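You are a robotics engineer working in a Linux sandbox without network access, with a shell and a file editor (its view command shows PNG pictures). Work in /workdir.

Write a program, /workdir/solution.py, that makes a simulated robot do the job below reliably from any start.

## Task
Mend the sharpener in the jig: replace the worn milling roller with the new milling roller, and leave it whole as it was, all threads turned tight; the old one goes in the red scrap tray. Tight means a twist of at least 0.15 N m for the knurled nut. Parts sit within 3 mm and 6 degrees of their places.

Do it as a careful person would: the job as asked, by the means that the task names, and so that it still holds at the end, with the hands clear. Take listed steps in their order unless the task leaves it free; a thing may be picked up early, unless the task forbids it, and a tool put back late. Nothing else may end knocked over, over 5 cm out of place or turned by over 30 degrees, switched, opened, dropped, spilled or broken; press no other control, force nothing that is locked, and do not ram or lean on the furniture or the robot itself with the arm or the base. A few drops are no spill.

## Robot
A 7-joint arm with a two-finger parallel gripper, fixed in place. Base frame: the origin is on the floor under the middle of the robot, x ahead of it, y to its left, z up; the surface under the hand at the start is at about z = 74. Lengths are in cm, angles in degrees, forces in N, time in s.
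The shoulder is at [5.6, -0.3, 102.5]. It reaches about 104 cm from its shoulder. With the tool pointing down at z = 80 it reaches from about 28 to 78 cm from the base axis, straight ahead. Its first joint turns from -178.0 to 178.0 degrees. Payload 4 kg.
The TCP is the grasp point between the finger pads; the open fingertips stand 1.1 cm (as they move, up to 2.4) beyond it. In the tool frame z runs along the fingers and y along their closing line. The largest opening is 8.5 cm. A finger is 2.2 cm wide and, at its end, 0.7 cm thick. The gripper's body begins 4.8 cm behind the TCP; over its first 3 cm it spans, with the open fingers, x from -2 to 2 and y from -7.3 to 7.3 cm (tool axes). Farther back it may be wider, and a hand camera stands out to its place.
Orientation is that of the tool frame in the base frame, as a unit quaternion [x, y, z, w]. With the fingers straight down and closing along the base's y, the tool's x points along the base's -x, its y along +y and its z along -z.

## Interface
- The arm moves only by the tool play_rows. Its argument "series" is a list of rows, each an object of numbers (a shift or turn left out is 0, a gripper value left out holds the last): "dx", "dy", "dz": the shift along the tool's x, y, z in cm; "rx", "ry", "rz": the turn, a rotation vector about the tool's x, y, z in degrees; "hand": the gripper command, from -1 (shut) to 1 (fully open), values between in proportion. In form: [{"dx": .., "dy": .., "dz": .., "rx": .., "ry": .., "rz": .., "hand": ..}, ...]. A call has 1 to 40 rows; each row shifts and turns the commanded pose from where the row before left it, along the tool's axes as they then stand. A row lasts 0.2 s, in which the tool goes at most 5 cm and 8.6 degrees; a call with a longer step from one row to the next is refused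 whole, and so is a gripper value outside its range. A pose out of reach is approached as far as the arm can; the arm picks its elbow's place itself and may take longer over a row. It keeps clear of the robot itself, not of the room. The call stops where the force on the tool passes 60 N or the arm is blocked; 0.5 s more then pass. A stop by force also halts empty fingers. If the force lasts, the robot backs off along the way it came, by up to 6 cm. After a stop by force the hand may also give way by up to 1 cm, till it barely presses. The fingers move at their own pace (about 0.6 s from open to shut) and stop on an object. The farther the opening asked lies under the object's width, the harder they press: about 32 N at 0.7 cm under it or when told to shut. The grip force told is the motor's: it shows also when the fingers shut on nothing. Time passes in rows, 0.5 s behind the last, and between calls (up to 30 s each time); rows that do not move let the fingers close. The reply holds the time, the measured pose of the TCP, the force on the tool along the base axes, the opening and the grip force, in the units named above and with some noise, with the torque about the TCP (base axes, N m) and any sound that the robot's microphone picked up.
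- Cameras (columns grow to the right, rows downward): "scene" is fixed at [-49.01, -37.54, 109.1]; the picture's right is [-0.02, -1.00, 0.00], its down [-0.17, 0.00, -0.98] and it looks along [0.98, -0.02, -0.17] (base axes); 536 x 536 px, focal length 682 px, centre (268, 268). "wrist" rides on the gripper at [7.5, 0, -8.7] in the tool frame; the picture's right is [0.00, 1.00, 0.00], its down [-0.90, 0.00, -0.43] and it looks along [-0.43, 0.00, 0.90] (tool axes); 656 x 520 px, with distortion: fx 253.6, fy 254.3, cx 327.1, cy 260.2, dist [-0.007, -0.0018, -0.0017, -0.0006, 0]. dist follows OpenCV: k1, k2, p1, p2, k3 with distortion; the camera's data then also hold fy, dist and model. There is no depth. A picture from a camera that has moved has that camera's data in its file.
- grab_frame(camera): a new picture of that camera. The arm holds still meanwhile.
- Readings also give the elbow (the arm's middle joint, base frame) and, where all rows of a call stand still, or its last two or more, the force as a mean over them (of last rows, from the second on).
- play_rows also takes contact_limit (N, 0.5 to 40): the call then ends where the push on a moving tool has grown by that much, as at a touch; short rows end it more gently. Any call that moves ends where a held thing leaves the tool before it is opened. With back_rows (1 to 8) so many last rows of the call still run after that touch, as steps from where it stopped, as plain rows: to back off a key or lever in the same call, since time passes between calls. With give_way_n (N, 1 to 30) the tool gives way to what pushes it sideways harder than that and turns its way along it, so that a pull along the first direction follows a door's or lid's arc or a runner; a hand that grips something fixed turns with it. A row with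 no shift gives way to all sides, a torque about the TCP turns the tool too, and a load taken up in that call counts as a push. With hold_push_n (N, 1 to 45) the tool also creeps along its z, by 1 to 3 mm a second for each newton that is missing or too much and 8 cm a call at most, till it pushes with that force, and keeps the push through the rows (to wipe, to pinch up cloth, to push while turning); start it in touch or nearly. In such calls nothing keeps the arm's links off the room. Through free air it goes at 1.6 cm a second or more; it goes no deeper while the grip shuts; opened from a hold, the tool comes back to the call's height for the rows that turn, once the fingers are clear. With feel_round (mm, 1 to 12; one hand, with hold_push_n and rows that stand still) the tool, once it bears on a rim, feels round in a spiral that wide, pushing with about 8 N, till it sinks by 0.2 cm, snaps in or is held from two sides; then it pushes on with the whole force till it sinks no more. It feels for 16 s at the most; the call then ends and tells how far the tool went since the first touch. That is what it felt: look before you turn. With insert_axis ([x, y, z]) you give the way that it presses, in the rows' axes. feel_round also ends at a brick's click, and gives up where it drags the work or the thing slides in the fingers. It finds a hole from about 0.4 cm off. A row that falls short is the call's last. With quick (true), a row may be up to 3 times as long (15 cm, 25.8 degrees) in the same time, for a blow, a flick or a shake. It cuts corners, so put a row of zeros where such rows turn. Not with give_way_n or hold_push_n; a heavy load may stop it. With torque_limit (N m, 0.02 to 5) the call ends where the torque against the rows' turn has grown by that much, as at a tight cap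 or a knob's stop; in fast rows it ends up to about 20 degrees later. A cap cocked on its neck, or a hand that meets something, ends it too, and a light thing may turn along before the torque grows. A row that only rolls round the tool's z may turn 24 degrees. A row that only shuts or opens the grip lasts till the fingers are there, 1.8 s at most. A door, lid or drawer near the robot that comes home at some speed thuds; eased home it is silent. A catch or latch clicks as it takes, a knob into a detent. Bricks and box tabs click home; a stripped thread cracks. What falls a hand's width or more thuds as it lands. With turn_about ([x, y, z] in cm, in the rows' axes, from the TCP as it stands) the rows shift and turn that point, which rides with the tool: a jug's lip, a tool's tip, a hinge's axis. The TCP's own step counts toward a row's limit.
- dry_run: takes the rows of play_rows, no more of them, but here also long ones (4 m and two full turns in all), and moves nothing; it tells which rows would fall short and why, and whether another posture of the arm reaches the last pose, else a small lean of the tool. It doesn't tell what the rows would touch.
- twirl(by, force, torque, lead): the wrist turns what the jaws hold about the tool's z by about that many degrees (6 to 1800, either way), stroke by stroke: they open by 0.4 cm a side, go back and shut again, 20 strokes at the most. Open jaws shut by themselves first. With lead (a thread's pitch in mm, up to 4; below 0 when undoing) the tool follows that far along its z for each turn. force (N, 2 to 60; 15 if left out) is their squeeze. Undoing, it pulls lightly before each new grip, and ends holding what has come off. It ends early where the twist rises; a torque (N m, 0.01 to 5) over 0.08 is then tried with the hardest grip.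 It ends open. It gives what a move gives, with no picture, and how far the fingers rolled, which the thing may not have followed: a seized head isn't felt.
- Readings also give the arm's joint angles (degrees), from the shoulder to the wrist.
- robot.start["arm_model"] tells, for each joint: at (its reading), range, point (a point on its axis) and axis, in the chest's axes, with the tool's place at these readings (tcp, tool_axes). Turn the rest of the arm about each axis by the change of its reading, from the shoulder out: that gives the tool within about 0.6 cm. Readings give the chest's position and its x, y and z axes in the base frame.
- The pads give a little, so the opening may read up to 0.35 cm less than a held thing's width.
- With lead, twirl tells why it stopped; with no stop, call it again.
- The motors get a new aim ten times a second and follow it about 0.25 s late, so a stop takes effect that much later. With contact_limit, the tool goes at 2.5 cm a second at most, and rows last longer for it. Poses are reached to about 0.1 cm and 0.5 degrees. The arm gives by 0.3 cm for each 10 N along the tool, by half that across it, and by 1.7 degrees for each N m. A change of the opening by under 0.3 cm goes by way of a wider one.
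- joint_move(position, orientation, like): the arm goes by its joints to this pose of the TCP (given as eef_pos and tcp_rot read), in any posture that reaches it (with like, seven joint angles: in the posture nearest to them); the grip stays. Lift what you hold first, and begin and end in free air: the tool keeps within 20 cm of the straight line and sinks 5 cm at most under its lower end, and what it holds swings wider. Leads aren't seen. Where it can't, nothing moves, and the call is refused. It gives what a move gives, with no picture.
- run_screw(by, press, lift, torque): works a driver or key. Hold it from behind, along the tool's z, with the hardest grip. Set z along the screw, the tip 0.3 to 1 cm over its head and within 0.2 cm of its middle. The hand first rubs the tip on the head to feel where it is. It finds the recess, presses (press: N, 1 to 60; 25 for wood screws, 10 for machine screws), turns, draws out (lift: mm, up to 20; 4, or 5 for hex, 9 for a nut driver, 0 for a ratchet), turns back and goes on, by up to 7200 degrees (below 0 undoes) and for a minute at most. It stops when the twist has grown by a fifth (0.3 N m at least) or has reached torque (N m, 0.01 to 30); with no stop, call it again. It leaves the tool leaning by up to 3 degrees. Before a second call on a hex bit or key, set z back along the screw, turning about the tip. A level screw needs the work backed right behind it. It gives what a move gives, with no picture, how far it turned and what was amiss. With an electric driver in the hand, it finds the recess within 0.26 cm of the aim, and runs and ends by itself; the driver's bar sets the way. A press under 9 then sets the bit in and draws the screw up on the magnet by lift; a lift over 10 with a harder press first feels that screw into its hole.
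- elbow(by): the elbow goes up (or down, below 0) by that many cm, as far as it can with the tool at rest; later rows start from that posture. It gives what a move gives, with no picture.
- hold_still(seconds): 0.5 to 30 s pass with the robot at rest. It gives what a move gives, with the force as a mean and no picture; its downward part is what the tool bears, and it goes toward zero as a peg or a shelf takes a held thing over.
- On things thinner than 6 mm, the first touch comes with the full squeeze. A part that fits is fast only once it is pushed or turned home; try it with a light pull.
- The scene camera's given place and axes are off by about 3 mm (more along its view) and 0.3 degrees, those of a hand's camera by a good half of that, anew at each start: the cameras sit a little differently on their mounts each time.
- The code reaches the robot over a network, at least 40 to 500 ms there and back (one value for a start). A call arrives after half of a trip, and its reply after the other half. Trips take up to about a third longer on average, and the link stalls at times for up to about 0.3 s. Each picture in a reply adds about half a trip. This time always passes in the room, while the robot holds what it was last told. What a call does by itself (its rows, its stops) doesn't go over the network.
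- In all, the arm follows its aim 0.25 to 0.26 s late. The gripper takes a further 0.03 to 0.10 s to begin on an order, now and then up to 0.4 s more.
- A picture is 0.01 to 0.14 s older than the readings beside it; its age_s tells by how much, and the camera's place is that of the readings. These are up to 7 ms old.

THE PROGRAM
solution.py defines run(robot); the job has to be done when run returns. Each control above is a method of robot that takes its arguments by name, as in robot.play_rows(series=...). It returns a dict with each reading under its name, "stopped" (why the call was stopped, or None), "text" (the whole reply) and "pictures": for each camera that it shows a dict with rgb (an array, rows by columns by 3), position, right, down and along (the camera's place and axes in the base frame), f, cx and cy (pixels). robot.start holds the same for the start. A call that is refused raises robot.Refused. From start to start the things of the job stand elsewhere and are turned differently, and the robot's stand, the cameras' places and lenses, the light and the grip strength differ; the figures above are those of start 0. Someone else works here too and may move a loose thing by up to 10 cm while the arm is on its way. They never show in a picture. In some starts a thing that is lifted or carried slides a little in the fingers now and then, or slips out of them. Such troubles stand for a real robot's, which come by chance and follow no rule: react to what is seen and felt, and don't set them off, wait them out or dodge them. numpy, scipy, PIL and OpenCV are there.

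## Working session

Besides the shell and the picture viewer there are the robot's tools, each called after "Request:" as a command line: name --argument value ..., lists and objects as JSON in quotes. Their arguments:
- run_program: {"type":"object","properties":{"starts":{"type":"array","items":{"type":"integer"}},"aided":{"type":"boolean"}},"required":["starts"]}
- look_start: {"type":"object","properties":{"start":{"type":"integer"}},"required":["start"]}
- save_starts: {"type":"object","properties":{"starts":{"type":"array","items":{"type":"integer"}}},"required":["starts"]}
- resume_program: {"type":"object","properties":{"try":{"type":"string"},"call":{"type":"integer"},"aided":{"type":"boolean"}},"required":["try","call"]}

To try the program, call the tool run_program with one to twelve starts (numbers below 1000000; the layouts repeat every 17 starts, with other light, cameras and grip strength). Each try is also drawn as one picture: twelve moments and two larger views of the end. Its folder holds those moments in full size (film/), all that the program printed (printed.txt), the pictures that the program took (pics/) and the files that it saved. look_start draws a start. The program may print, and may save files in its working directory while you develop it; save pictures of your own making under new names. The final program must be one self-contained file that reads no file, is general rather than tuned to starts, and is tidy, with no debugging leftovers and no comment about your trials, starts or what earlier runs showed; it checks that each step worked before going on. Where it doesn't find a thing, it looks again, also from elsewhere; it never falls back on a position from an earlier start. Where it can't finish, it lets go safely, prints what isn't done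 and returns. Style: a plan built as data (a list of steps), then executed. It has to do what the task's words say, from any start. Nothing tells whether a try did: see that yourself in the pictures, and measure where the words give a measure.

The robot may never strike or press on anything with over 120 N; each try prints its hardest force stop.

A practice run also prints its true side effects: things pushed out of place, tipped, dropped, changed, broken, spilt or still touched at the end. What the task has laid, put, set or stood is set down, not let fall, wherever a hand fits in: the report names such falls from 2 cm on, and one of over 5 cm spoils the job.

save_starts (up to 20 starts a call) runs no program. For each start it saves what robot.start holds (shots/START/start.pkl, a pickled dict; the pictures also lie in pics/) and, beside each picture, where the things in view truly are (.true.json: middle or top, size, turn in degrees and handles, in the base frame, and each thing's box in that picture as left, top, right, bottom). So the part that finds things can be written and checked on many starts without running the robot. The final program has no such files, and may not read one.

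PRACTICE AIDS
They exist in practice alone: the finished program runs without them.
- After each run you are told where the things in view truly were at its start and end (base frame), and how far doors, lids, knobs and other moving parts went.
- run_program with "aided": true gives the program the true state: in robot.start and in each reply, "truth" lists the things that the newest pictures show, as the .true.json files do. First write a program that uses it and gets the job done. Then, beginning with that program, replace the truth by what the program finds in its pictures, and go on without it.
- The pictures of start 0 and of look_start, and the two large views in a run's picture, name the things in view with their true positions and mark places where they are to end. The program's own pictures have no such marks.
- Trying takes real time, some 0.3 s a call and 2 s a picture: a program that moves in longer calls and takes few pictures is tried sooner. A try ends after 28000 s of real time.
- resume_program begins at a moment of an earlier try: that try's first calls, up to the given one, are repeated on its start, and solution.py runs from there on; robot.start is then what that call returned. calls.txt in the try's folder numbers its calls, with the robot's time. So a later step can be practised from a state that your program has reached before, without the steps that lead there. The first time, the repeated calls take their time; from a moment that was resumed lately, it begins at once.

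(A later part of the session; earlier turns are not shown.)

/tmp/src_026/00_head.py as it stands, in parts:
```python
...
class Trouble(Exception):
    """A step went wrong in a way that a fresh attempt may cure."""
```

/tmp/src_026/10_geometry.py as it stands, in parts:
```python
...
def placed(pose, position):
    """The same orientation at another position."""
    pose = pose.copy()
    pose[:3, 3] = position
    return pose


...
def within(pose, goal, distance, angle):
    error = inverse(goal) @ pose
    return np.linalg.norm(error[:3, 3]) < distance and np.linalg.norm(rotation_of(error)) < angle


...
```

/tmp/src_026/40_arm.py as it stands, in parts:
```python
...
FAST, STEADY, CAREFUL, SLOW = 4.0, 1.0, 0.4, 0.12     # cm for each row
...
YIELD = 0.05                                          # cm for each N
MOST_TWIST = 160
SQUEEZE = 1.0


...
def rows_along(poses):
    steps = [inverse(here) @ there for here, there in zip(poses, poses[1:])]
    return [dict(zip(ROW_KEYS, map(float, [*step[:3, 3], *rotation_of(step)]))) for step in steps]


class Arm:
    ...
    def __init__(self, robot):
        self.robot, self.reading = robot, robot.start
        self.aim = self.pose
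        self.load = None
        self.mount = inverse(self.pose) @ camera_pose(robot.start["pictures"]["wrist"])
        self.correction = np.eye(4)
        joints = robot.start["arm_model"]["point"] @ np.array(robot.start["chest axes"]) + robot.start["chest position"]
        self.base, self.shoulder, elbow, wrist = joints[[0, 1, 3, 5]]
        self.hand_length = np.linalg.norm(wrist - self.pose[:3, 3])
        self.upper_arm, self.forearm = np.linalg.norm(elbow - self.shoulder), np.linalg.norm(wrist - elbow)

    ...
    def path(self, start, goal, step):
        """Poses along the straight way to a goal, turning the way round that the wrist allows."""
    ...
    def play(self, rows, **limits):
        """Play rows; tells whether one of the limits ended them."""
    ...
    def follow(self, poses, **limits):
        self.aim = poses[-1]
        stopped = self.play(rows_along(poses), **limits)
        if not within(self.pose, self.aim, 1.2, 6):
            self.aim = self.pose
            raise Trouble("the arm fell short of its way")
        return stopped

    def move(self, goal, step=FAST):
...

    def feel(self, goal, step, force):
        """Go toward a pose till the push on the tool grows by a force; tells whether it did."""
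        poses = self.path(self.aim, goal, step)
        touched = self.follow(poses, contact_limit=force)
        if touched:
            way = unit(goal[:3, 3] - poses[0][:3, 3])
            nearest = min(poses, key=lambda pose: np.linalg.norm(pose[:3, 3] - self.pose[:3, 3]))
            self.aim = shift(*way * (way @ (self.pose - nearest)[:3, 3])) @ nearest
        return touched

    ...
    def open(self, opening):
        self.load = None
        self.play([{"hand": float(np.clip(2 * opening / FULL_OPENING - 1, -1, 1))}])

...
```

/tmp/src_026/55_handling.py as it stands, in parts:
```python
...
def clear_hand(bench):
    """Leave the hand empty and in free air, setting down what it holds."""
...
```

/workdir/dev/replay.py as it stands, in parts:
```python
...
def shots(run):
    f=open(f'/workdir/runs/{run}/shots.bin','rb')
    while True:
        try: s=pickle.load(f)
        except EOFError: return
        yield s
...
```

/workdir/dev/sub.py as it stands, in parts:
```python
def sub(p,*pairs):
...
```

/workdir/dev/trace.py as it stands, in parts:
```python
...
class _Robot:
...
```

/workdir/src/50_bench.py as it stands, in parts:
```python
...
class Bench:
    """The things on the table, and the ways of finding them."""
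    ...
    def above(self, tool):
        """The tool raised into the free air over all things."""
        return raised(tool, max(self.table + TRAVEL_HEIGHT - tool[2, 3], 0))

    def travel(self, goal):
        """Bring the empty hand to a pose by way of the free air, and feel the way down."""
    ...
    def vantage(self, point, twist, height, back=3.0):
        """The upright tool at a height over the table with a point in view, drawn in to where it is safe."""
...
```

```bash
cd /workdir; cat src/55_handling.py src/60_steps.py
```

```text
# ---------------------------------------------------------------------------------------------
# Handling parts
# ---------------------------------------------------------------------------------------------

FINGER_ROOM = 1.5
HOVER = 1.5
SEATED, HOP, GIVE = 0.65, 0.6, 0.4
SPACING, PROBES = 2.5, 9
STEEPEST = 60
DRAG = 6.0


def grasp(part, lean=0, along=0):
    """The tool's pose in the frame of a part that it grips."""
    grip = part.kind.grip
    height = grip.height if abs(lean) <= 30 else grip.waist
    return shift(along, 0, height) @ turn(y=lean) @ DOWN @ shift(z=grip.bite - fingertip(grip.width))


def grasps(bench, part, pose, most_lean):
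    """Tool poses that grip a part at a pose, the handiest first."""
    spins, rated = range(0, 360, 180 if part.kind.period or 25 < tilt_of(pose) < 155 else 30), []
    for spin, lean, along in product(spins, range(-180, 180, 15), part.kind.grip.shifts):
        tool = pose @ turn(z=spin) @ grasp(part, lean, along)
        slant = 180 - tilt_of(tool)
        if slant <= most_lean + 1:
            cost = bench.arm.strain(tool) + lean ** 2 / 60 + 3 * abs(along)
            rated += [(-cost - 20 * lift, raised(tool, lift)) for lift in (0, 0.2, 0.4, 0.7)
                      if lift < 0.25 + np.sin(np.radians(slant))]
    return [tool for _, tool in best_first(rated)]


def hand_fits(bench, tool, openings, others, give=0.0):
    """Whether the arm gets to a pose from above, and the hand, at these openings, touches none of the others."""
    if not (bench.arm.reaches(tool) and bench.arm.reaches(bench.above(tool))):
        return False
    hand = [(fingers(opening), 0.04 - give) for opening in openings] + [(WRIST, 0.6 - give)]
    return (all(bottom(shape, tool) > bench.table + margin for shape, margin in hand)
            and all(gap_between(shape, tool, others) > margin for shape, margin in hand))


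def has_room(bench, tool, part, give=0.0):
    """Whether the hand fits round a part, both shut on it and open."""
    width = part.kind.grip.width
    return hand_fits(bench, tool, (width, width + FINGER_ROOM), bench.others(part), give)


def placing(bench, part, hold, goals, most_lean=STEEPEST + 15, give=0.0):
    """The handiest tool pose that brings a part, held so, to the first goal that allows it; or None."""
    arm, twist = bench.arm, bench.arm.twist(part.pose @ inverse(hold))
    for goal in goals:
        tools = [goal @ turn(z=spin) @ inverse(hold) for spin in range(0, 360, 360 if part.kind.period else 15)]
        for tool in sorted(tools, key=lambda tool: arm.strain(tool) + abs(arm.twist(tool) - twist) / 60):
            if 180 - tilt_of(tool) <= most_lean + 1 and has_room(bench, tool, part, give):
                return tool
    return None


def plan_grasp(bench, part, pose, goals, most_lean=STEEPEST):
    """A tool pose that grips a part at a pose so that it can be brought to one of the goals; or None."""
    for tool in grasps(bench, part, pose, most_lean) if goals else []:
        if (has_room(bench, tool, part) and placing(bench, part, inverse(tool) @ pose, goals, most_lean) is not None
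                and bench.arm.can_pass(bench.above(tool), tool)):
            return tool
    return None


def beside_jig(bench, aside, ahead):
    """A point of the table, so far to the side away from the tray and so far ahead of the jig."""
    side = -np.sign(apply(inverse(bench.jig.pose), bench.tray.middle)[0])
    return apply(bench.jig.pose, [side * aside, ahead, 0])


def survey_table(bench):
    """Take the wide view from which free spots are chosen."""
    bench.overview = bench.look_over(beside_jig(bench, 16, -7))


def free_spots(bench, part, tilt=0):
    """Poses for a part on bare table within reach, the nearest to its stand first; a tilted one lies about crosswise."""
    def bare(points):
        own = part.shape.distance(apply(inverse(part.pose), points)) < SPACING
        return np.all(own | (view.plain_areas(points) == table)) and view.shows(points, others).all()

    jig, view, others = bench.jig.pose, bench.overview, bench.others(part)
    wish = beside_jig(bench, *part.stand)
    points = apply(jig, grid(around(30, 2), range(-18, 3, 2), [0]))
    table = 1 + np.bincount(view.plain_areas(points))[1:].argmax()
    half = np.ptp(part.shape.skin, axis=0)[:2] / 2 + 1.2 if tilt == 0 else [part.shape.radius + 1.2] * 2
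    patch = apply(placed(jig, 0), grid(around(half[0], 0.3), around(half[1], 0.3), [0]))
    taken, spots = [], []
    for point in sorted(points, key=lambda at: np.linalg.norm(at - wish)):
        facing = turn(z=bench.arm.bearing(point))
        if (len(taken) < 4 and all(np.linalg.norm(point - other) > 4.5 for other in taken)
                and bench.arm.reaches(bench.above(placed(facing @ DOWN, point))) and bare(point + patch)):
            turns = [facing @ turn(z=bearing) @ turn(y=tilt) for bearing in (90, -90, 60, -60)] if tilt else [jig]
            poses = [resting(part.shape, orientation, point) for orientation in turns]
            poses = [pose for pose in poses if gap_between(part.shape, pose, others) > SPACING]
            taken, spots = taken + [point] * bool(poses), spots + poses
    return [spot @ turn(z=spin) for spot in spots for spin in ((0, 180) if part.kind.period else (0,))]


def take_hold(bench, part, hold):
    part.mounted = False
    bench.held, bench.hold, bench.arm.load = part, hold, part.kind.grip.width


def draw_clear(bench):
    """Draw the held part off whatever it sits on or over; tells whether it came."""
    pose = bench.arm.aim @ bench.hold
    axis = pose[:3, 2] if tilt_of(pose) < 30 else UP
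    return not bench.arm.push(shift(*axis * max(bench.lifts([bench.arm.aim])[0], HOP)) @ bench.arm.aim, CAREFUL, BUMP)


def pick(bench, part, tool):
    """Grip a part as planned, after a last look at it, and draw it clear."""
    arm, width = bench.arm, part.kind.grip.width
    hold = inverse(tool) @ part.pose
    bench.travel(bench.above(tool))
    arm.open(width + FINGER_ROOM)
    bench.travel(raised(tool, 2 * HOVER))
    arm.settle(raised(tool, 2 * HOVER), 0.15)
    if not part.mounted:
        view = arm.look()
        rated = bench.rate(part, [*bench.views, view], [part.pose])
        if not rated or support([view], part.shape, rated[0][1], bench.others(part)) < 0.7 * part.kind.proof:
            raise Trouble(f"the {part.name} is no longer where it was")
        part.pose, planned = rated[0][1], tool
        tool = part.pose @ inverse(hold)
        if not within(tool, planned, HOVER, 30):
            raise Trouble(f"the {part.name} lies otherwise than it seemed")
    if arm.feel(tool, CAREFUL, BUMP):
        raise Trouble(f"the fingers don't get round the {part.name}")
    arm.settle(tool, 0.08)
    arm.close_on(width)
    error = inverse(arm.pose) @ tool
    take_hold(bench, part, shift(error[0, 3], 0, error[2, 3]) @ turn(y=rotation_of(error)[1]) @ hold)
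    if not draw_clear(bench):
        arm.move(tool, CAREFUL)
        let_go(bench)
        raise Trouble(f"the {part.name} is stuck")


def check_grip(bench, view):
    """See how the held part sits between the pads: it may have tipped or slid."""
    part, grip = bench.held, bench.held.kind.grip
    others, pose = bench.others(part), view.tool @ bench.hold
    pads = view.tool @ shift(z=fingertip(grip.width) - grip.bite)
    slips = [(0.05, np.zeros(6), (0.05, 0.03, 0.05, 0.1, 0.5, 0.1))]
    slips += [(0, (0, 0, 0, 0, tip, 0), (0.05, 0.03, 0.05, 0.1, 4, 0.1)) for tip in (-12, -8, -4, 4, 8, 12)]
    slips += [(0, (0, 0, slide, 0, 0, 0), (0.05, 0.03, 0.3, 0.1, 0.5, 0.1)) for slide in (-0.5, -0.25, 0.25, 0.5, 0.75)]
    rated = []
    for bonus, slip, spread in slips:
        guess = fitted([view], part.shape, pivoted(pose, pads, slip), pads, spread, others, reaches=(3, 2, 1.5))
        rated.append((bonus + support([view], part.shape, guess, others), guess))
    bench.hold = inverse(view.tool) @ best_first(rated)[0][1]


def probes(count):
    """Level offsets in a widening spiral."""
    return (0.17 * np.sqrt(k) * np.array([np.cos(2.4 * k), np.sin(2.4 * k), 0]) for k in range(count))


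def lower(bench, tool):
    """Lower the held part till something bears it; gives how far the tool then is above its goal."""
    if not bench.arm.push(raised(tool, -SEATED), SLOW, TOUCH):
        raise Trouble(f"nothing bears the {bench.held.name} where it should")
    return bench.arm.pose[2, 3] - tool[2, 3]


def seat(bench, tool, slack):
    """Lower the held part till it is home; where it catches, wiggle it, and then try beside the spot."""
    arm, lowest, centre, offsets = bench.arm, np.inf, tool, probes(PROBES)
    while (offset := next(offsets, None)) is not None:
        target = shift(*offset) @ centre
        if arm.feel(raised(target, arm.aim[2, 3] - tool[2, 3]), SLOW, TOUCH):
            continue
        before, height = np.inf, lower(bench, target)
        while slack / 5 < height < before - 0.2:
            arm.wiggle((arm.aim @ bench.hold)[:3, 3])
            before, height = height, lower(bench, target)
        if height <= slack:
            return
        if height < lowest - 0.4:
            lowest, centre, offsets = height, target, islice(probes(PROBES), 1, None)
        arm.move(raised(arm.aim, HOP), SLOW)
    raise Trouble(f"the {bench.held.name} doesn't go down to its place")


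def let_go(bench):
    """Open the fingers a little and draw them up."""
    arm = bench.arm
    if bench.held:
        bench.held.pose, bench.held = arm.pose @ bench.hold, None
    arm.open(arm.opening + FINGER_ROOM)
    arm.move(raised(arm.aim, 2 * HOVER), CAREFUL)


def put(bench, goals, entry=0.0):
    """Set the held part down at the first goal that suits; entry is the height of what it slides over."""
    arm, part = bench.arm, bench.held
    for _ in range(3):
        tool = placing(bench, part, bench.hold, goals, give=GIVE)
        if tool is None:
            break
        goal = tool @ bench.hold
        bench.carry(raised(tool, entry + HOVER))
        check_grip(bench, arm.look())
        tool = goal @ inverse(bench.hold)
        if has_room(bench, tool, part, GIVE):
            arm.settle(raised(tool, entry + SEATED))
            if entry:
                seat(bench, tool, min(SEATED, 0.55 * entry))
            elif lower(bench, tool) > SEATED:
                raise Trouble(f"something is under the {part.name}")
            return let_go(bench)
    raise Trouble(f"the {part.name} can't be set down as it is held")


def drags(bench, part):
    """Ways to drag a part clear of the other things and toward its stand, with poses of the shut hand behind it."""
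    others, wish, floor = bench.others(part), beside_jig(bench, *part.stand), bottom(part.shape, part.pose)
    least, facing, rated = min(gap_between(part.shape, part.pose, others), 0.3) - 0.15, bench.arm.bearing(part.middle), []
    for angle in range(0, 360, 30) if floor < bench.table + 1 else []:
        way = turn(z=angle)[:3, 0]
        gaps = [gap_between(part.shape, shift(*far * way) @ part.pose, others) for far in np.linspace(1, DRAG, 6)]
        if min(gaps) > least:
            rated.append((min(gaps[-1], 3) - 0.5 * np.linalg.norm(part.middle + DRAG * way - wish), way))
    for (_, way), lean, behind, twist in product(best_first(rated), (0, 15, 30), np.arange(0, part.shape.radius + 2.5, 0.5),
                                                 (135, -135, 90, -90, 45, -45)):
        tool = turn(z=facing) @ turn(y=-lean) @ turn(z=twist) @ DOWN @ shift(z=-fingertip(0))
        tool = shift(*(part.middle - behind * way)[:2], floor + 0.3 - bottom(fingers(0), tool)) @ tool
        yield tool, shift(*(DRAG + 1) * way) @ tool


def drag(bench, part):
    """Drag a part that can't be gripped a little way into the open."""
    for start, end in drags(bench, part):
        if hand_fits(bench, start, [0], bench.others(), -0.2) and hand_fits(bench, end, [0], bench.others(part)):
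            bench.travel(bench.above(start))
            bench.arm.open(0)
            bench.travel(start)
            bench.arm.feel(end, CAREFUL, BUMP)
            part.pose = shift(*(bench.arm.pose - start)[:2, 3] * DRAG / (DRAG + 1)) @ part.pose
            bench.arm.move(shift(*0.5 * unit((start - end)[:3, 3])) @ bench.arm.aim, CAREFUL)
            return let_go(bench)
    raise Trouble(f"the {part.name} can't be got at where it lies")


def stands_up(bench, part, pose):
    """Whether a part that lay at a pose could be stood up on the spot."""
    upright = resting(part.shape, turn(z=heading(pose[:3, 2])), np.r_[apply(pose, part.shape.middle)[:2], bench.table])
    return plan_grasp(bench, part, pose, [upright]) is not None


def set_aside(bench, part):
    """Move a part that was just seen to a free spot: upright, or else so that it can be stood up from there."""
    for tilt in np.arange(0, tilt_of(part.pose) + 45, 90):
        goals = free_spots(bench, part, tilt)
        if tilt == 90:
            goals = list(islice((goal for goal in goals if stands_up(bench, part, goal)), 4))
        tool = plan_grasp(bench, part, part.pose, goals)
        if tool is not None:
            pick(bench, part, tool)
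            return put(bench, goals)
    drag(bench, part)


def fetch(bench, part, goals):
    """Pick up a part that was just seen, in a grip that suits the goals; if need be, stand it up first."""
    for _ in range(4):
        tool = plan_grasp(bench, part, part.pose, goals, STEEPEST / 2)
        if tool is not None:
            return pick(bench, part, tool)
        set_aside(bench, part)
        survey_table(bench)
        bench.locate(part)
    raise Trouble(f"there is no fit grip on the {part.name}")


def clear_hand(bench):
    """Leave the hand empty and in free air, setting down what it holds."""
    if bench.held and bench.arm.load:
        if not draw_clear(bench):
            return let_go(bench)
        put(bench, [spot for tilt in (0, 90, tilt_of(DOWN @ bench.hold)) for spot in free_spots(bench, bench.held, tilt)])
    elif bench.held or bench.arm.aim[2, 3] < bench.table + TRAVEL_HEIGHT - 1:
        let_go(bench)
    bench.travel(bench.above(bench.arm.aim))


# ---------------------------------------------------------------------------------------------
# The steps
# ---------------------------------------------------------------------------------------------

STROKE, MOST_STROKES = 288, 14
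NUT_OPENING, PAD_GIVE = 3.4, 0.05
SNUG, TIGHT, TIGHT_ENOUGH = 0.1, 0.3, 0.24     # N m
ATTEMPTS = 6


def is_at(part, goal, distance=0.35, angle=8):
    error = inverse(goal) @ likest(part.kind, part.pose, goal)
    return (np.linalg.norm(apply(error, part.shape.middle) - part.shape.middle) < distance and tilt_of(error) < angle
            and (not part.kind.period or abs(yaw_of(error)) < angle))


def on_stud(bench, nut):
    return is_at(nut, raised(bench.body.pose @ nut.home, THREAD_LENGTH / 2), THREAD_LENGTH / 2 + 0.25, 12)


def in_tray(bench, part):
    points = apply(inverse(bench.tray.pose) @ part.pose, part.shape.skin)
    return np.all(np.abs(points[:, :2]) < TRAY_INSIDE) and points[:, 2].min() < TRAY_FLOOR + 0.5


def calibrate(bench, point, pose):
    """From views all round the sharpener, learn how the camera sits on the hand; gives the sharpener's pose or None."""
    side = bench.arm.side
    views = [bench.look_from(bench.vantage(point, side * twist, TRAVEL_HEIGHT + extra))
             for twist, extra in ((140, 0), (70, 6), (0, 0), (-70, 6), (-140, 0))]
    for offset in grid((0, -0.4, 0.4), (0, -0.4, 0.4), [0]):
        for view in views:
            view.camera = camera_pose(view.picture) @ shift(*offset)
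        (motion,), correction = fit(views, [Group([(SHARPENER, pose)], pose, LEVEL_SPREAD)], [], (12, 9, *REACHES), MOUNT_SPREAD)
        if support(views, SHARPENER, motion @ pose, []) > SHARPENER_KIND.proof:
            bench.arm.correction, bench.views = shift(*offset) @ correction, views
            return motion @ pose
    return None


def find_sharpener(bench):
    """Find the sharpener near the red tray; its frame has y pointing away from the robot."""
    for thing in bench.things.values():
        thing.pose = None
    spot = red_spot(bench.arm.robot.grab_frame(camera="scene")["pictures"]["scene"], bench.table)
    for point, (guess,) in bench.leads(Thing("sharpener", SHARPENER_KIND), bench.arm.pose[:3, 3] if spot is None else spot):
        pose = calibrate(bench, point, guess)
        if pose is not None:
            bench.jig.pose = bench.body.pose = pose @ turn(z=0 if pose[:3, 1] @ (point - bench.arm.base) > 0 else 180)
            return
    raise Trouble("the sharpener is nowhere to be seen")


def feel_height(bench):
    """Touch the boss of the sharpener's top, and so learn how high everything stands."""
    arm, opening = bench.arm, 1.0
    boss = bench.things["top"].pose @ shift(z=BOSS_TOP + fingertip(opening))
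    tool = min((boss @ turn(z=spin) @ DOWN for spin in (0, 180)), key=arm.strain)
    bench.travel(bench.above(tool))
    arm.open(opening)
    bench.travel(raised(tool, HOVER))
    if not arm.push(raised(tool, -HOVER), SLOW, TOUCH):
        raise Trouble("the fingertips didn't meet the sharpener's top")
    rise = arm.pose[2, 3] + PAD_GIVE - tool[2, 3]
    bench.table += rise
    for thing in bench.things.values():
        thing.pose = None if thing.pose is None else raised(thing.pose, rise)
    arm.move(raised(tool, 2 * HOVER), CAREFUL)
    arm.open(FULL_OPENING)


def survey(bench):
    """Find out just where the sharpener and its parts are."""
    find_sharpener(bench)
    for thing in bench.things.values():
        if thing.home is not None:
            bench.mount(thing)
    bench.examine(bench.views, MOUNT_SPREAD)
    feel_height(bench)
    for _ in range(2):
        bench.examine(bench.views, MOUNT_SPREAD)


def find_stock(bench):
    """Find the tray, and the holder with the new roller on it."""
    for thing in (bench.tray, bench.holder):
        bench.search(thing, bench.body.middle)
    bench.things["new roller"].pose = raised(bench.holder.pose, HOLDER_SEAT)


def at_nut(bench, nut, twist):
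    """The tool's pose, at a twist, round a nut that is home."""
    home = (bench.body.pose @ nut.home)[:3, 3]
    return placed(turn(z=bench.arm.bearing(home) + twist), home) @ grasp(nut)


def reach_nut(bench, nut, twist):
    """Bring the open fingers down round a nut on its stud."""
    tool = at_nut(bench, nut, twist)
    bench.travel(bench.above(tool))
    bench.arm.open(NUT_OPENING + 0.6)
    bench.arm.settle(raised(tool, 2 * HOVER), 0.15)
    if bench.arm.feel(tool, CAREFUL, BUMP):
        raise Trouble(f"the fingers don't get round the {nut.name}")


def grip_nut(bench, nut, twist):
    """Let go of a nut on its stud, turn the fingers round it to a twist, and grip it anew."""
    arm = bench.arm
    arm.open(NUT_OPENING)
    arm.roll(twist - arm.twist(arm.aim))
    arm.settle(at_nut(bench, nut, twist), 0.14)
    arm.close_on(nut.kind.grip.width)


def unscrew(bench, nut):
    """Turn a nut till it comes off at a light pull; ends holding it."""
    arm = bench.arm
    reach_nut(bench, nut, -STROKE / 2)
    left = bench.body.pose[2, 3] + nut.home[2, 3] + THREAD_LENGTH - nut.pose[2, 3]
    for _ in range(MOST_STROKES):
        grip_nut(bench, nut, -STROKE / 2)
        arm.roll(STROKE, PITCH)
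        left -= STROKE / 360 * PITCH
        level = arm.aim
        if left < 0 and not arm.push(raised(level, HOVER), SLOW, TOUCH):
            return take_hold(bench, nut, inverse(grasp(nut)) @ shift(z=THREAD_LENGTH - PITCH))
        if left < 0:
            arm.move(level, SLOW)
    raise Trouble(f"the {nut.name} doesn't come off")


def tighten(bench, nut):
    """Turn a nut on bit by bit, feeling the twist; gives the highest twist that it bore twice."""
    twists = [0.0]
    grip_nut(bench, nut, STROKE / 2)
    for _ in range(30):
        bench.arm.roll(-5, step=2.5)
        twists = sorted(twists + [bench.arm.reading["torque"][2]])
        if twists[-2] > TIGHT:
            break
    return twists[-2]


def take_off(bench, name):
    """Take a part off the sharpener and leave it standing on the table."""
    part = bench.things[name]
    for _ in range(4):
        survey_table(bench)
        bench.locate(part)
        if tilt_of(part.pose) < 3 and abs(part.pose[2, 3] - bench.table) < 0.3:
            return
        if part.kind is NUT_KIND and on_stud(bench, part):
            unscrew(bench, part)
            put(bench, free_spots(bench, part))
        else:
            set_aside(bench, part)
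    raise Trouble(f"the {name} doesn't stay on the table")


def find_roller(bench):
    """See on which side of the open body the worn roller stands: the new one belongs there."""
    worn, views = bench.things["worn roller"], bench.look_at(bench.body.middle)
    bench.examine(views)
    rated = bench.rate(worn, views, [bench.body.pose @ home for home in ROLLER_HOMES])
    if not rated or rated[0][0] < worn.kind.proof:
        raise Trouble("the worn roller doesn't show in the body")
    worn.home = bench.things["new roller"].home = min(ROLLER_HOMES, key=lambda home: apart(bench.body.pose @ home, rated[0][1]))
    bench.mount(worn)


def scrap(bench, name):
    """See to it that a part is in the tray."""
    part = bench.things[name]
    survey_table(bench)
    if apart(part.pose, bench.tray.pose) > 3:
        bench.locate(bench.tray)
    bench.locate(part)
    if in_tray(bench, part):
        return
    floor = raised(bench.tray.pose, TRAY_FLOOR)
    goals = [floor] + [resting(part.shape, floor @ turn(z=spin) @ turn(y=90), floor[:3, 3]) for spin in range(0, 360, 30)]
    fetch(bench, part, goals)
    put(bench, goals)
    bench.locate(part)
    if not in_tray(bench, part):
        raise Trouble(f"the {name} isn't in the tray")


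def slide_on(bench, part, goal, entry):
    """Fetch a part and slide it down over the pin or studs whose tips are at a height on the body."""
    fetch(bench, part, [bench.body.pose @ goal])
    put(bench, [bench.body.pose @ goal], entry - goal[2, 3])
    bench.locate(part, sure=part.kind.proof)


def put_on(bench, name, entry):
    """See to it that a part is home in the sharpener."""
    part = bench.things[name]
    survey_table(bench)
    bench.locate(bench.body)
    bench.locate(part)
    if not is_at(part, bench.body.pose @ part.home):
        slide_on(bench, part, part.home, entry)
        if not is_at(part, bench.body.pose @ part.home):
            raise Trouble(f"the {name} isn't home")
    bench.mount(part)


def screw_on(bench, name):
    """Put a nut on its stud, run it down and turn it tight."""
    arm, nut = bench.arm, bench.things[name]
    survey_table(bench)
    bench.locate(bench.body)
    bench.locate(nut)
    if not on_stud(bench, nut):
        slide_on(bench, nut, raised(nut.home, THREAD_LENGTH), STUD_TOP)
        if not on_stud(bench, nut):
            raise Trouble(f"the {name} isn't on its stud")
    reach_nut(bench, nut, STROKE / 2)
    for _ in range(MOST_STROKES):
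        grip_nut(bench, nut, STROKE / 2)
        if arm.roll(-STROKE, PITCH, torque_limit=SNUG) and tighten(bench, nut) > TIGHT_ENOUGH:
            break
    else:
        raise Trouble(f"the {name} doesn't get tight")
    let_go(bench)
    bench.locate(nut, sure=nut.kind.proof)
    if not is_at(nut, bench.body.pose @ nut.home):
        raise Trouble(f"the {name} is tight before it is home")
    bench.mount(nut)


PLAN = [
    ("survey the sharpener", survey),
    ("find the tray and the new roller", find_stock),
    ("take off the first nut", take_off, "first nut"),
    ("take off the second nut", take_off, "second nut"),
    ("take off the top", take_off, "top"),
    ("take off the ring gear", take_off, "ring gear"),
    ("find the worn roller", find_roller),
    ("put the worn roller in the tray", scrap, "worn roller"),
    ("put in the new roller", put_on, "new roller", PIN_TOP),
    ("put on the ring gear", put_on, "ring gear", STUD_TOP),
    ("put on the top", put_on, "top", STUD_TOP),
    ("screw on the second nut", screw_on, "second nut"),
    ("screw on the first nut", screw_on, "first nut"),
    ("see that the worn roller is still in the tray", scrap, "worn roller"),
]


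def perform(bench, label, action, *arguments):
    """Do a step, starting over with an empty hand where it goes wrong; tells whether it got done."""
    for _ in range(ATTEMPTS):
        try:
            clear_hand(bench)
            action(bench, *arguments)
            return True
        except (Trouble, bench.arm.robot.Refused) as trouble:
            print(f"{label}: {trouble}")
    return False


def run(robot):
    bench = Bench(robot)
    left = list(PLAN)
    while left and perform(bench, *left[0]):
        left.pop(0)
    perform(bench, "clear the hand", clear_hand)
    print("Not done: " + "; ".join(step[0] for step in left) if left else "The sharpener is mended.")
```

```bash
cd /workdir; cat /tmp/r1.py; echo ------; cat dev/resume.py; echo ------; cat dev/trace.py; echo -----; cat dev/sub.py; cat dev/lg.sh; ls runs | tail -30; dev/lg.sh 026_start0 540 575
```

```text
CASES = {'022_start4': (343, 4, 5), '022_start14': (311, 4, 5), '022_start2': (343, 7, 8), '022_start1': (332, 7, 8)}
@guarded
def run(robot):
    for name, (n, first, last) in CASES.items():
        t = [float(l.split()[1]) for l in open(f'/workdir/runs/{name}/calls.txt') if l.split()[0] == str(n)][0]
        if abs(t - robot.start.get('time_s', -1)) < 1.0 or abs(t - robot.hold_still(seconds=0.5)['time_s']) < 6: break
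    print(name)
    b = restored(robot, name, n)
    for step in PLAN[first:last]: print(step[0], perform(b, *step))
------


def restored(robot, run, n):
    """A bench in the state of the last picture at or before call n of an earlier run."""
    f = open(f'/workdir/runs/{run}/shots.bin', 'rb'); last = None; views = []
    while True:
        try: s = _pickle.load(f)
        except EOFError: break
        if s['n'] > n: break
        last = s; views.append(s)
    layout = int(run.split('start')[1])
    first = _pickle.load(open(f'/workdir/shots/{layout}/start.pkl', 'rb'))
    robot = _Robot(robot); robot.start = first
    b = Bench(robot); s = last
    b.arm.mount, b.arm.correction, b.table = s['mount'], s['correction'], s['table']
    b.arm.reading = robot.hold_still(seconds=0.5); b.arm.aim = b.arm.pose
    for k, (p, m, h) in s['things'].items():
        t = b.things[k]; t.pose, t.mounted, t.home = p, m, h
    if s['held']: take_hold(b, b.things[s['held']], s['hold'])
    return b
def guarded(f):
    def run(robot):
        try: f(robot)
        except Exception:
            _log(_tb.format_exc()); print(_tb.format_exc()[-900:])
    return run
------


# ======================= development trace (not part of the final program) =======================
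import pickle as _pickle, time as _time, traceback as _tb
np.set_printoptions(suppress=True, precision=2, linewidth=250)
_LOG = open('log.txt', 'w', buffering=1)
_S = dict(n=0, t=0.0, truth=[], depth=0, bench=None, k=0)
_SHOTS = open('shots.bin', 'wb')
_NAMES = {'first nut': 'knurled nut', 'second nut': 'knurled nut', 'top': 'sharpener top', 'ring gear': 'ring gear',
          'worn roller': 'worn milling roller', 'new roller': 'new milling roller', 'scrap tray': 'scrap tray',
          'roller holder': 'roller holder', 'body': 'sharpener body'}
def _log(*a):
    print('%4d %6.1f' % (_S['n'], _S['t']), ' ' * _S['depth'], *a, file=_LOG)
def _err(thing, pose=None):
    pose = thing.pose if pose is None else pose
    ts = [t for t in _S['truth'] or [] if t['name'] == _NAMES.get(thing.name) and 'centre' in t]
    if not ts or pose is None: return ''
    sk = apply(pose, thing.shape.skin); m = apply(pose, thing.shape.middle)
    t = min(ts, key=lambda t: np.linalg.norm(m - t['centre']))
    return 'ERR %s true tilt %s%s' % (m - t['centre'], t.get('tilt'), ' dyaw %.1f' % wrap(yaw_of(pose) - t['yaw'], thing.kind.period) if thing.kind.period else '')
def _p(pose): return '%s t%.1f y%.1f' % (pose[:3, 3], tilt_of(pose), yaw_of(pose))
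class _Robot:
    def __init__(s, r): s.r = r; s.start = r.start; s.Refused = r.Refused
    def __getattr__(s, name):
        def call(**k):
            o = getattr(s.r, name)(**k); _S['n'] += 1; _S['t'] = o.get('time_s', _S['t'])
            if name == 'grab_frame':
                _S['truth'] = o.get('truth'); b = _S['bench']; pic = dict(o['pictures'][k['camera']])
                pic['png'] = cv2.imencode('.png', pic.pop('rgb'))[1]
                b.others()
                _pickle.dump(dict(n=_S['n'], cam=k['camera'], pic=pic, truth=o.get('truth'), mount=b.arm.mount, correction=b.arm.correction,
                                  reading={a: v for a, v in b.arm.reading.items() if a not in ('pictures', 'truth')}, table=b.table, held=b.held and b.held.name, hold=b.hold,
                                  things={t.name: (t.pose, t.mounted, t.home) for t in b.things.values()}), _SHOTS); _SHOTS.flush()
            if 'eef_pos' in o:
                print('%4d %6.1f      .' % (_S['n'], _S['t']), name, len(k.get('series', [])), {a: v for a, v in k.items() if a != 'series'} or '', np.array(o['eef_pos']), 'j%s' % np.round(o['joint angles']).astype(int)[4:],
                      'F', np.array(o.get('mean force', o['force'])), 'tz %.2f w %.2f g %.0f' % (o['torque'][2], o['width'], o['grasp_force']), (o['stopped'] or '')[:60], file=_LOG)
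            return o
        return call
def _wrap(owner, name, after=None, before=None):
    get, put_ = (owner.__getitem__, owner.__setitem__) if isinstance(owner, dict) else (lambda n: getattr(owner, n), lambda n, v: setattr(owner, n, v))
    f = get(name)
    def g(*a, **k):
        if before: before(*a, **k)
        _S['depth'] += 1; t0 = _time.process_time()
        try: r = f(*a, **k)
        except Exception as e:
            _S['depth'] -= 1
            if not getattr(e, 'told', 0): _log('!!', name, repr(e)); e.told = 1
            raise
        _S['depth'] -= 1; _S['cpu'] = _time.process_time() - t0
        if after: after(r, *a, **k)
        return r
    put_(name, g)
_G = globals()
_wrap(Bench, '__init__', lambda r, b, robot: _S.update(bench=b))
_wrap(_G, 'perform', before=lambda b, label, *a: _log('=====', label))
_wrap(Bench, 'rate', lambda r, b, th, vs, gs: _log('rate', th.name, len(vs), 'views', len(gs), 'guesses', np.array([x[0] for x in r[:4]]), *([_p(r[0][1]), 'tone', np.array(tone(vs, th.shape, r[0][1], b.others(th))), _err(th, r[0][1])] if r else [])))
_wrap(Bench, 'recognise', lambda r, b, th, *a: _log('recognise', th.name, '%.2f' % r[0], *([] if r[1] is None else [_p(r[1]), _err(th, r[1])]), 'cpu %.1f' % _S['cpu']))
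_wrap(Bench, 'search', before=lambda b, th, p, *a: _log('SEARCH', th.name, p))
_wrap(Bench, 'examine', lambda r, b, vs, *a: _log('examine', _p(b.body.pose), 'in jig', (inverse(b.jig.pose) @ b.body.pose)[:2, 3], 'corr', b.arm.correction[:3, 3], rotation_of(b.arm.correction), _err(b.body),
      {t.name[:6]: round(float(support(vs, t.shape, t.pose, b.others(t))), 2) for t in b.things.values() if t.mounted}))
_wrap(_G, 'plan_grasp', lambda r, b, part, pose, goals, *a: _log('plan', part.name, 't%.0f' % tilt_of(pose), len(goals), 'goals', 't%.0f' % tilt_of(goals[0]) if len(goals) else '', None if r is None else '%s lean %.0f twist %.0f' % (r[:3, 3], 180 - tilt_of(r), b.arm.twist(r)), 'cpu %.1f' % _S['cpu']))
_wrap(_G, 'drag', lambda r, b, part: _log('DRAGGED', part.name, _p(part.pose), 'cpu %.1f' % _S['cpu']), lambda b, part: _log('DRAG', part.name, _p(part.pose)))
_wrap(_G, 'pick', before=lambda b, part, tool: _log('PICK', part.name))
_wrap(_G, 'put', before=lambda b, goals, *a, **k: _log('PUT', b.held.name, _p(goals[0]) if len(goals) else None))
def _grip_after(r, b, view):
    d = inverse(_S['hold']) @ b.hold
    _log('grip', b.held.name, 'moved', (b.hold - _S['hold'])[:3, 3], 'tip %.1f' % tilt_of(d), 'support %.2f' % support([view], b.held.shape, view.tool @ b.hold, b.others(b.held)), _err(b.held, view.tool @ b.hold))
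_wrap(_G, 'check_grip', _grip_after, lambda b, v: _S.update(hold=b.hold))
_wrap(_G, 'seat', lambda r, b, tool, sl: _log('SEATED', b.held.name, 'after', _S['k'], 'pushes; off', (b.arm.pose - tool)[:3, 3]), lambda b, tool, sl: _S.update(k=0))
_wrap(Arm, 'push', lambda r, a, goal, step, force: (_S.update(k=_S['k'] + 1), _log('push', r, 'short by', (a.pose - goal)[:3, 3])))
_wrap(_G, 'tighten', lambda r, b, nut: _log('TIGHTEN', nut.name, '%.3f' % r, 'twist %.0f' % b.arm.twist(b.arm.pose)))
_wrap(Arm, 'wiggle', lambda r, a, *p: _log('wiggle'))
_run = run
def run(robot):
    try: _run(_Robot(robot))
    except Exception:
        _log(_tb.format_exc()); print(_tb.format_exc()[-600:])
    _log('END cpu %.0f' % _time.process_time())
-----
def sub(p,*pairs):
    p='/workdir/'+p if '/' in p else '/workdir/src/'+p; s=open(p).read()
    for a,b in pairs:
        if isinstance(a,tuple):
            i=s.index(a[0]); j=s.index(a[1],i) if a[1] else len(s); s=s[:i]+b+s[j:]
        else:
            assert a in s,a; s=s.replace(a,b)
    open(p,'w').write(s)
#!/bin/bash
# lg.sh run from to [v]
if [ -n "$4" ]; then awk -v a=$2 -v b=$3 '$1>=a && $1<=b' runs/$1/log.txt; else awk -v a=$2 -v b=$3 '$1>=a && $1<=b' runs/$1/log.txt | grep -v '      \. '; fi | sed 's/play_rows//; s/  */ /g' | cut -c1-190
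021_start26
021_start27
021_start28
022_start0
022_start1
022_start11
022_start13
022_start14
022_start15
022_start16
022_start2
022_start3
022_start4
022_start6
022_start8
023_start4
024_start14
025_start2
026_start0
026_start1
026_start10
026_start12
026_start14
026_start16
026_start2
026_start3
026_start5
026_start7
026_start8
026_start9
 542 1189.0 rate worn roller 2 views 1 guesses []
 542 1189.0 rate worn roller 2 views 20 guesses []
 542 1189.0 recognise worn roller 0.00 cpu 5.1
 546 1200.8 rate worn roller 2 views 1 guesses []
 546 1200.8 rate worn roller 2 views 30 guesses []
 546 1200.8 recognise worn roller 0.00 cpu 8.7
 548 1213.5 rate worn roller 1 views 60 guesses []
 552 1232.6 rate worn roller 2 views 1 guesses []
 552 1232.6 rate worn roller 2 views 20 guesses []
 552 1232.6 recognise worn roller 0.00 cpu 5.7
 556 1244.4 rate worn roller 2 views 1 guesses []
 556 1244.4 rate worn roller 2 views 20 guesses []
 556 1244.4 recognise worn roller 0.00 cpu 4.7
 557 1251.6 !! recognise Trouble('the arm fell short of its way')
 557 1251.6 ===== put the worn roller in the tray
 560 1255.8 !! recognise Trouble('the arm fell short of its way')
 560 1255.8 ===== put the worn roller in the tray
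 563 1258.2 !! recognise Trouble('the arm fell short of its way')
 563 1258.2 ===== put the worn roller in the tray
 566 1260.8 !! recognise Trouble('the arm fell short of its way')
 566 1260.8 ===== put the worn roller in the tray
 569 1263.3 !! recognise Trouble('the arm fell short of its way')
 569 1263.3 ===== put the worn roller in the tray
 572 1266.0 !! recognise Trouble('the arm fell short of its way')
 572 1266.0 ===== put the worn roller in the tray
 575 1268.7 !! recognise Trouble('the arm fell short of its way')
 575 1268.7 ===== clear the hand
 575 1268.7 END cpu 337
```

```bash
cd /workdir; awk 'length>120{print FILENAME":"FNR": "$0}' src/*.py
```

```text
src/30_vision.py:172:             step = np.linalg.solve(weighted @ levers + np.diag(spread ** -2.0), weighted @ offsets - state / spread ** 2)
src/30_vision.py:210:         return sum(np.sqrt(np.linalg.norm(sample(grain, view.project(points)[None]), axis=2)).mean() for view, grain in grains)
src/30_vision.py:216:             points = apply(at, [np.c_[0.62 * np.cos(arc), 0.62 * np.sin(arc), np.full(len(arc), z)] for z in ROLLER_RIMS])
src/30_vision.py:225:         pose = max((pivoted(pose, frame, (x, y, 0, 0, 0, 10 * yaw)) for x, y, yaw in grid(*[around(2 * step, step)] * 3)), key=flutes)
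src/30_vision.py:239:             columns, rows = np.clip(np.rint(view.project(points[some] + shifts[:, None])), 0, view.size - 1).astype(int).T
src/40_arm.py:73:         dip = np.arccos((self.forearm ** 2 + far ** 2 - self.upper_arm ** 2) / (2 * self.forearm * far)) - np.arcsin(out[2] / far)
src/50_bench.py:67:         return np.array([np.max(relief[cells(points)] - points[:, 2]) for points in (apply(tool, skin) for tool in tools)])
src/50_bench.py:123:         for base, reach, height in ((self.holder, 2.5, HOLDER_SEAT), (self.tray, 5.0, TRAY_FLOOR), (self.body, 2.0, CARRIER)):
src/50_bench.py:140:             if np.radians(abs(tip)) * shape.radius < 0.3 and np.linalg.norm(apply(rest, shape.middle) - middle) < leeway:
src/50_bench.py:146:         """Whether a thing at this pose has its colour, rests on something, and is neither its twin nor inside another."""
src/50_bench.py:152:                 and all(np.linalg.norm(middle - apply(at, shape.middle)) > 1 for shape, at in others if shape is thing.shape)
src/50_bench.py:154:                 and (bottom(thing.shape, pose) < self.table + RESTING or gap_between(thing.shape, pose, others) < RESTING))
src/50_bench.py:174:                    if shape.distance(apply(inverse(pose), [flat + UP * z for z in range(16)])).min() < 1 + thing.shape.radius]
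src/55_handling.py:82:     """Poses for a part on bare table within reach, the nearest to its stand first; a tilted one lies about crosswise."""
src/55_handling.py:225:     least, facing, rated = min(gap_between(part.shape, part.pose, others), 0.3) - 0.15, bench.arm.bearing(part.middle), []
src/55_handling.py:231:     for (_, way), lean, behind, twist in product(best_first(rated), (0, 15, 30), np.arange(0, part.shape.radius + 2.5, 0.5),
src/55_handling.py:288:         put(bench, [spot for tilt in (0, 90, tilt_of(DOWN @ bench.hold)) for spot in free_spots(bench, bench.held, tilt)])
src/60_steps.py:36:         (motion,), correction = fit(views, [Group([(SHARPENER, pose)], pose, LEVEL_SPREAD)], [], (12, 9, *REACHES), MOUNT_SPREAD)
src/60_steps.py:48:     for point, (guess,) in bench.leads(Thing("sharpener", SHARPENER_KIND), bench.arm.pose[:3, 3] if spot is None else spot):
src/60_steps.py:170:     worn.home = bench.things["new roller"].home = min(ROLLER_HOMES, key=lambda home: apart(bench.body.pose @ home, rated[0][1]))
src/60_steps.py:184:     goals = [floor] + [resting(part.shape, floor @ turn(z=spin) @ turn(y=90), floor[:3, 3]) for spin in range(0, 360, 30)]
```

```bash
cd /workdir; dev/lg.sh 026_start0 520 566 v | grep -v grab_frame | cut -c1-170; grep -n "^55[0-9] \|^56[0-3] " runs/026_start0/calls.txt | cut -c1-200
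```

```text
 521 1110.8 . 18 [ -1.76 -23.44 94.08] j[ 0 52 -77] F [ 0.2 -0.1 0. ] tz -0.01 w 1.84 g 0 
 522 1110.8 rate worn roller 2 views 1 guesses []
 522 1110.8 rate worn roller 2 views 20 guesses []
 522 1110.8 recognise worn roller 0.00 cpu 5.1
 523 1119.7 . 15 [ 52.34 -32.89 105.95] j[ 21 94 -157] F [-0.5 0.6 -0.5] tz -0.02 w 1.84 g 0 
 524 1119.7 rate worn roller 1 views 60 guesses []
 525 1130.7 . 7 [ 37.14 -40.53 94. ] j[ 30 72 -97] F [ 0.4 0.1 -0.1] tz -0.04 w 1.84 g 0 
 527 1135.0 . 18 [ 32.47 -43.65 93.96] j[55 86 32] F [-0.4 -0.4 0.4] tz 0.00 w 1.84 g 0 
 528 1135.0 rate worn roller 2 views 1 guesses []
 528 1135.0 rate worn roller 2 views 30 guesses [0.43 0.18] [ 32.62 -40.62 76.37] t55.5 y12.8 tone [0.44 0.19 0.21] ERR [-1.32 1.48 0.21] true tilt 0
 528 1135.0 recognise worn roller 0.43 [ 32.62 -40.62 76.37] t55.5 y12.8 ERR [-1.32 1.48 0.21] true tilt 0 cpu 9.6
 529 1145.6 . 2 [ 36.54 -40.9 94.15] j[54 86 32] F [-0.1 0.2 -0.8] tz 0.01 w 1.84 g 0 
 531 1149.9 . 18 [ 40.87 -37.24 94.07] j[ 31 72 -97] F [-0.3 0.1 0.5] tz -0.03 w 1.84 g 0 
 532 1149.9 rate worn roller 2 views 1 guesses []
 532 1149.9 rate worn roller 2 views 30 guesses []
 532 1149.9 recognise worn roller 0.00 cpu 9.3
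 533 1162.3 . 13 [ 19.12 -54.95 106.12] j[ 14 93 -153] F [ 0.3 0.3 -0.3] tz 0.01 w 1.84 g 0 
 534 1162.3 rate worn roller 1 views 60 guesses [0.7] [ 36.01 -43.75 74. ] t0.0 y-0.1 tone [0.75 0.2 0.14] ERR [ 0.51 0.15 -0.9 ] true tilt 0
 535 1172.8 . 11 [ -6.87 -26.52 94.33] j[ 3 53 -79] F [ 0.8 0.4 -0.3] tz -0.01 w 1.84 g 0 
 537 1177.3 . 18 [-11.74 -23.55 94.15] j[ 5 52 70] F [-0.7 0.7 -0.1] tz 0.02 w 1.84 g 0 
 538 1177.3 rate worn roller 2 views 1 guesses []
 538 1177.3 rate worn roller 2 views 20 guesses []
 538 1177.3 recognise worn roller 0.00 cpu 4.3
 539 1183.9 . 5 [ 0.81 -37.74 94.11] j[16 57 58] F [ 0.3 0.8 -0.5] tz -0.02 w 1.84 g 0 
 541 1189.0 . 18 [ 6.46 -38.07 93.91] j[ 3 55 -77] F [-0.3 0.7 0.2] tz -0.02 w 1.84 g 0 
 542 1189.0 rate worn roller 2 views 1 guesses []
 542 1189.0 rate worn roller 2 views 20 guesses []
 542 1189.0 recognise worn roller 0.00 cpu 5.1
 543 1196.4 . 8 [ 27.05 -58.62 93.96] j[ 10 81 -78] F [-0.2 -0.2 0.9] tz -0.01 w 1.84 g 0 
 545 1200.8 . 18 [ 21.5 -60.25 93.87] j[33 84 56] F [-0.4 -0.2 0.4] tz 0.01 w 1.84 g 0 
 546 1200.8 rate worn roller 2 views 1 guesses []
 546 1200.8 rate worn roller 2 views 30 guesses []
 546 1200.8 recognise worn roller 0.00 cpu 8.7
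 547 1213.5 . 17 [ 56.64 -12.41 105.99] j[ 43 98 116] F [-0.4 0.5 -1.6] tz -0.01 w 1.84 g 0 
 548 1213.5 rate worn roller 1 views 60 guesses []
 549 1227.6 . 10 [28.07 6.75 94.2 ] j[14 53 61] F [ 0.5 0.6 -0.9] tz -0.03 w 1.84 g 0 
 551 1232.6 . 18 [25.75 11.82 94.21] j[ 3 52 -76] F [ 0.2 0.3 -0.4] tz -0.04 w 1.84 g 0 
 552 1232.6 rate worn roller 2 views 1 guesses []
 552 1232.6 rate worn roller 2 views 20 guesses []
 552 1232.6 recognise worn roller 0.00 cpu 5.7
 553 1240.1 . 5 [36.62 -2.1 94.22] j[-21 58 -47] F [-0.6 0.2 0.4] tz 0.02 w 1.84 g 0 
 555 1244.4 . 18 [35.75 -7.49 94.1 ] j[-12 55 94] F [-0.2 -0.7 -0.4] tz 0.01 w 1.84 g 0 
 556 1244.4 rate worn roller 2 views 1 guesses []
 556 1244.4 rate worn roller 2 views 20 guesses []
 556 1244.4 recognise worn roller 0.00 cpu 4.7
 557 1251.6 . 9 [ 33.68 -27.11 94.04] j[-50 84 134] F [ 0.6 0.8 -0.2] tz -0.01 w 1.84 g 0 
 557 1251.6 !! recognise Trouble('the arm fell short of its way')
 557 1251.6 ===== put the worn roller in the tray
 558 1254.3 . 11 [ 45.93 -21.97 106.18] j[-31 90 175] F [ 0. -0.1 1.4] tz 0.02 w 1.84 g 0 
 560 1255.8 . 15 [ 43.32 -26.73 104.55] j[-43 95 175] F [ 0.8 -0.4 -0.6] tz -0.01 w 1.84 g 0 
 560 1255.8 !! recognise Trouble('the arm fell short of its way')
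 560 1255.8 ===== put the worn roller in the tray
 561 1256.9 . 3 [ 45.84 -21.87 105.97] j[-31 90 175] F [-0.9 -1.5 0. ] tz 0.02 w 1.84 g 0 
 563 1258.2 . 15 [ 42.8 -27.11 104.04] j[-43 94 175] F [ 0.4 -0.8 0.4] tz 0.01 w 1.84 g 0 
 563 1258.2 !! recognise Trouble('the arm fell short of its way')
 563 1258.2 ===== put the worn roller in the tray
 564 1259.4 . 3 [ 45.82 -21.95 106.12] j[-31 90 175] F [-0.2 -0.2 -0.6] tz 0.01 w 1.84 g 0 
 566 1260.8 . 15 [ 43.02 -26.76 104.23] j[-43 95 175] F [-0.2 -0.7 -0.5] tz 0.02 w 1.84 g 0 
 566 1260.8 !! recognise Trouble('the arm fell short of its way')
 566 1260.8 ===== put the worn roller in the tray
550:550 1227.6 s grab_frame
551:551 1232.6 s play_rows
552:552 1232.7 s grab_frame
553:553 1240.1 s play_rows
554:554 1240.2 s grab_frame
555:555 1244.4 s play_rows
556:556 1244.5 s grab_frame
557:557 1251.6 s play_rows
558:558 1254.3 s play_rows
559:559 1254.4 s grab_frame
560:560 1255.8 s play_rows
561:561 1256.9 s play_rows
562:562 1257.0 s grab_frame
563:563 1258.2 s play_rows
```

```bash
cd /workdir; python - <<'E'
exec(open('/workdir/dev/sub.py').read())
sub('40_arm.py',("""        if not within(self.pose, self.aim, 1.2, 6):
            self.aim = self.pose
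            raise Trouble("the arm fell short of its way")
""","""        if not within(self.pose, self.aim, 1.2, 6):
            self.aim = self.pose
            self.robot.elbow(by=ELBOW_LIFT)
            raise Trouble("the arm fell short of its way")
"""),("MOST_TWIST = 160\n","MOST_TWIST = 160\nELBOW_LIFT = 20.0                                     # frees the wrist where the elbow has sunk to a side\n"))
import pickle
f=open('runs/026_start0/shots.bin','rb')
while True:
    try: s=pickle.load(f)
    except EOFError: break
    if s['n'] in (550,556,559,562): print(s['n'], s['reading']['joint angles'], s['reading']['elbow'], s['reading']['eef_pos'], s['reading']['tcp_rot'])
E
```

```text
550 [-71.5, 11.4, -95.8, 128.9, 14.0, 53.0, 61.1] [7.46, -7.9, 143.74] [28.07, 6.75, 94.2] [0.683, 0.731, 0.002, -0.002]
556 [-153.2, -12.6, -126.9, 118.5, -12.5, 54.6, 93.8] [14.23, 6.09, 143.29] [35.75, -7.49, 94.1] [0.862, 0.507, 0.001, 0.0]
559 [-172.0, -33.3, -109.3, 77.4, -31.4, 90.2, 175.4] [29.33, 4.76, 137.49] [45.93, -21.97, 106.18] [0.528, 0.849, 0.001, 0.0]
562 [-171.6, -33.1, -109.7, 77.9, -30.7, 89.5, 175.1] [29.03, 4.92, 137.85] [45.84, -21.87, 105.97] [0.526, 0.85, -0.003, 0.001]
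```

```bash
cd /workdir; python - <<'E'
exec(open('/workdir/dev/sub.py').read())
sub('40_arm.py',("""            self.aim = self.pose
            self.robot.elbow(by=ELBOW_LIFT)
""","""            self.aim, self.wound_up = self.pose, True
"""),("ELBOW_LIFT = 20.0                                     # frees the wrist where the elbow has sunk to a side\n",""),
("""        self.load = None
        self.mount =""","""        self.load, self.wound_up = None, False
        self.mount ="""),
("""    def feel(self, goal""","""    def unwind(self):
        \"\"\"Go back through the free air to the posture of the start, where all joints have room.\"\"\"
        start = self.robot.start
        self.play(rows_along(self.path(self.aim, placed(self.aim, start["eef_pos"]), FAST)))
        self.aim, self.wound_up = self.pose, False
        self.reading = self.robot.joint_move(position=start["eef_pos"], orientation=start["tcp_rot"],
                                             like=start["joint angles"])
        self.aim = self.pose

    def feel(self, goal"""))
sub('55_handling.py',("""    bench.travel(bench.above(bench.arm.aim))
""","""    bench.travel(bench.above(bench.arm.aim))
    if bench.arm.wound_up:
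        bench.arm.unwind()
"""))
E
cat > /tmp/r2.py <<'E'

def run(robot):
    r = _Robot(robot)
    b = Bench(r); a = b.arm
    print(type(robot.start['eef_pos']), type(robot.start['joint angles']))
    try:
        a.reading = r.joint_move(position=[35.75, -7.49, 110], orientation=[0.862, 0.507, 0.001, 0.0], like=[-153.2, -12.6, -126.9, 118.5, -12.5, 54.6, 93.8])
    except Exception as e: print('refused', e)
    a.aim = a.pose; print(a.reading['joint angles'], a.reading['eef_pos'])
    for k in range(3):
        try:
            clear_hand(b)
            print('cleared', a.reading['joint angles'], a.reading['eef_pos'], a.reading['text'][:300])
            for tw in (70, 145, -145):
                b.travel(b.vantage(np.array([36., -43, 74]), tw, 32)); print(tw, a.reading['joint angles'], a.reading['eef_pos'])
            if k: break
            a.wound_up = True
        except (Trouble, robot.Refused) as e: print('trouble', e, a.reading['joint angles'], a.reading['eef_pos'])
E
dev/build.sh /tmp/r2.py
```

```text
1693 solution.py
```

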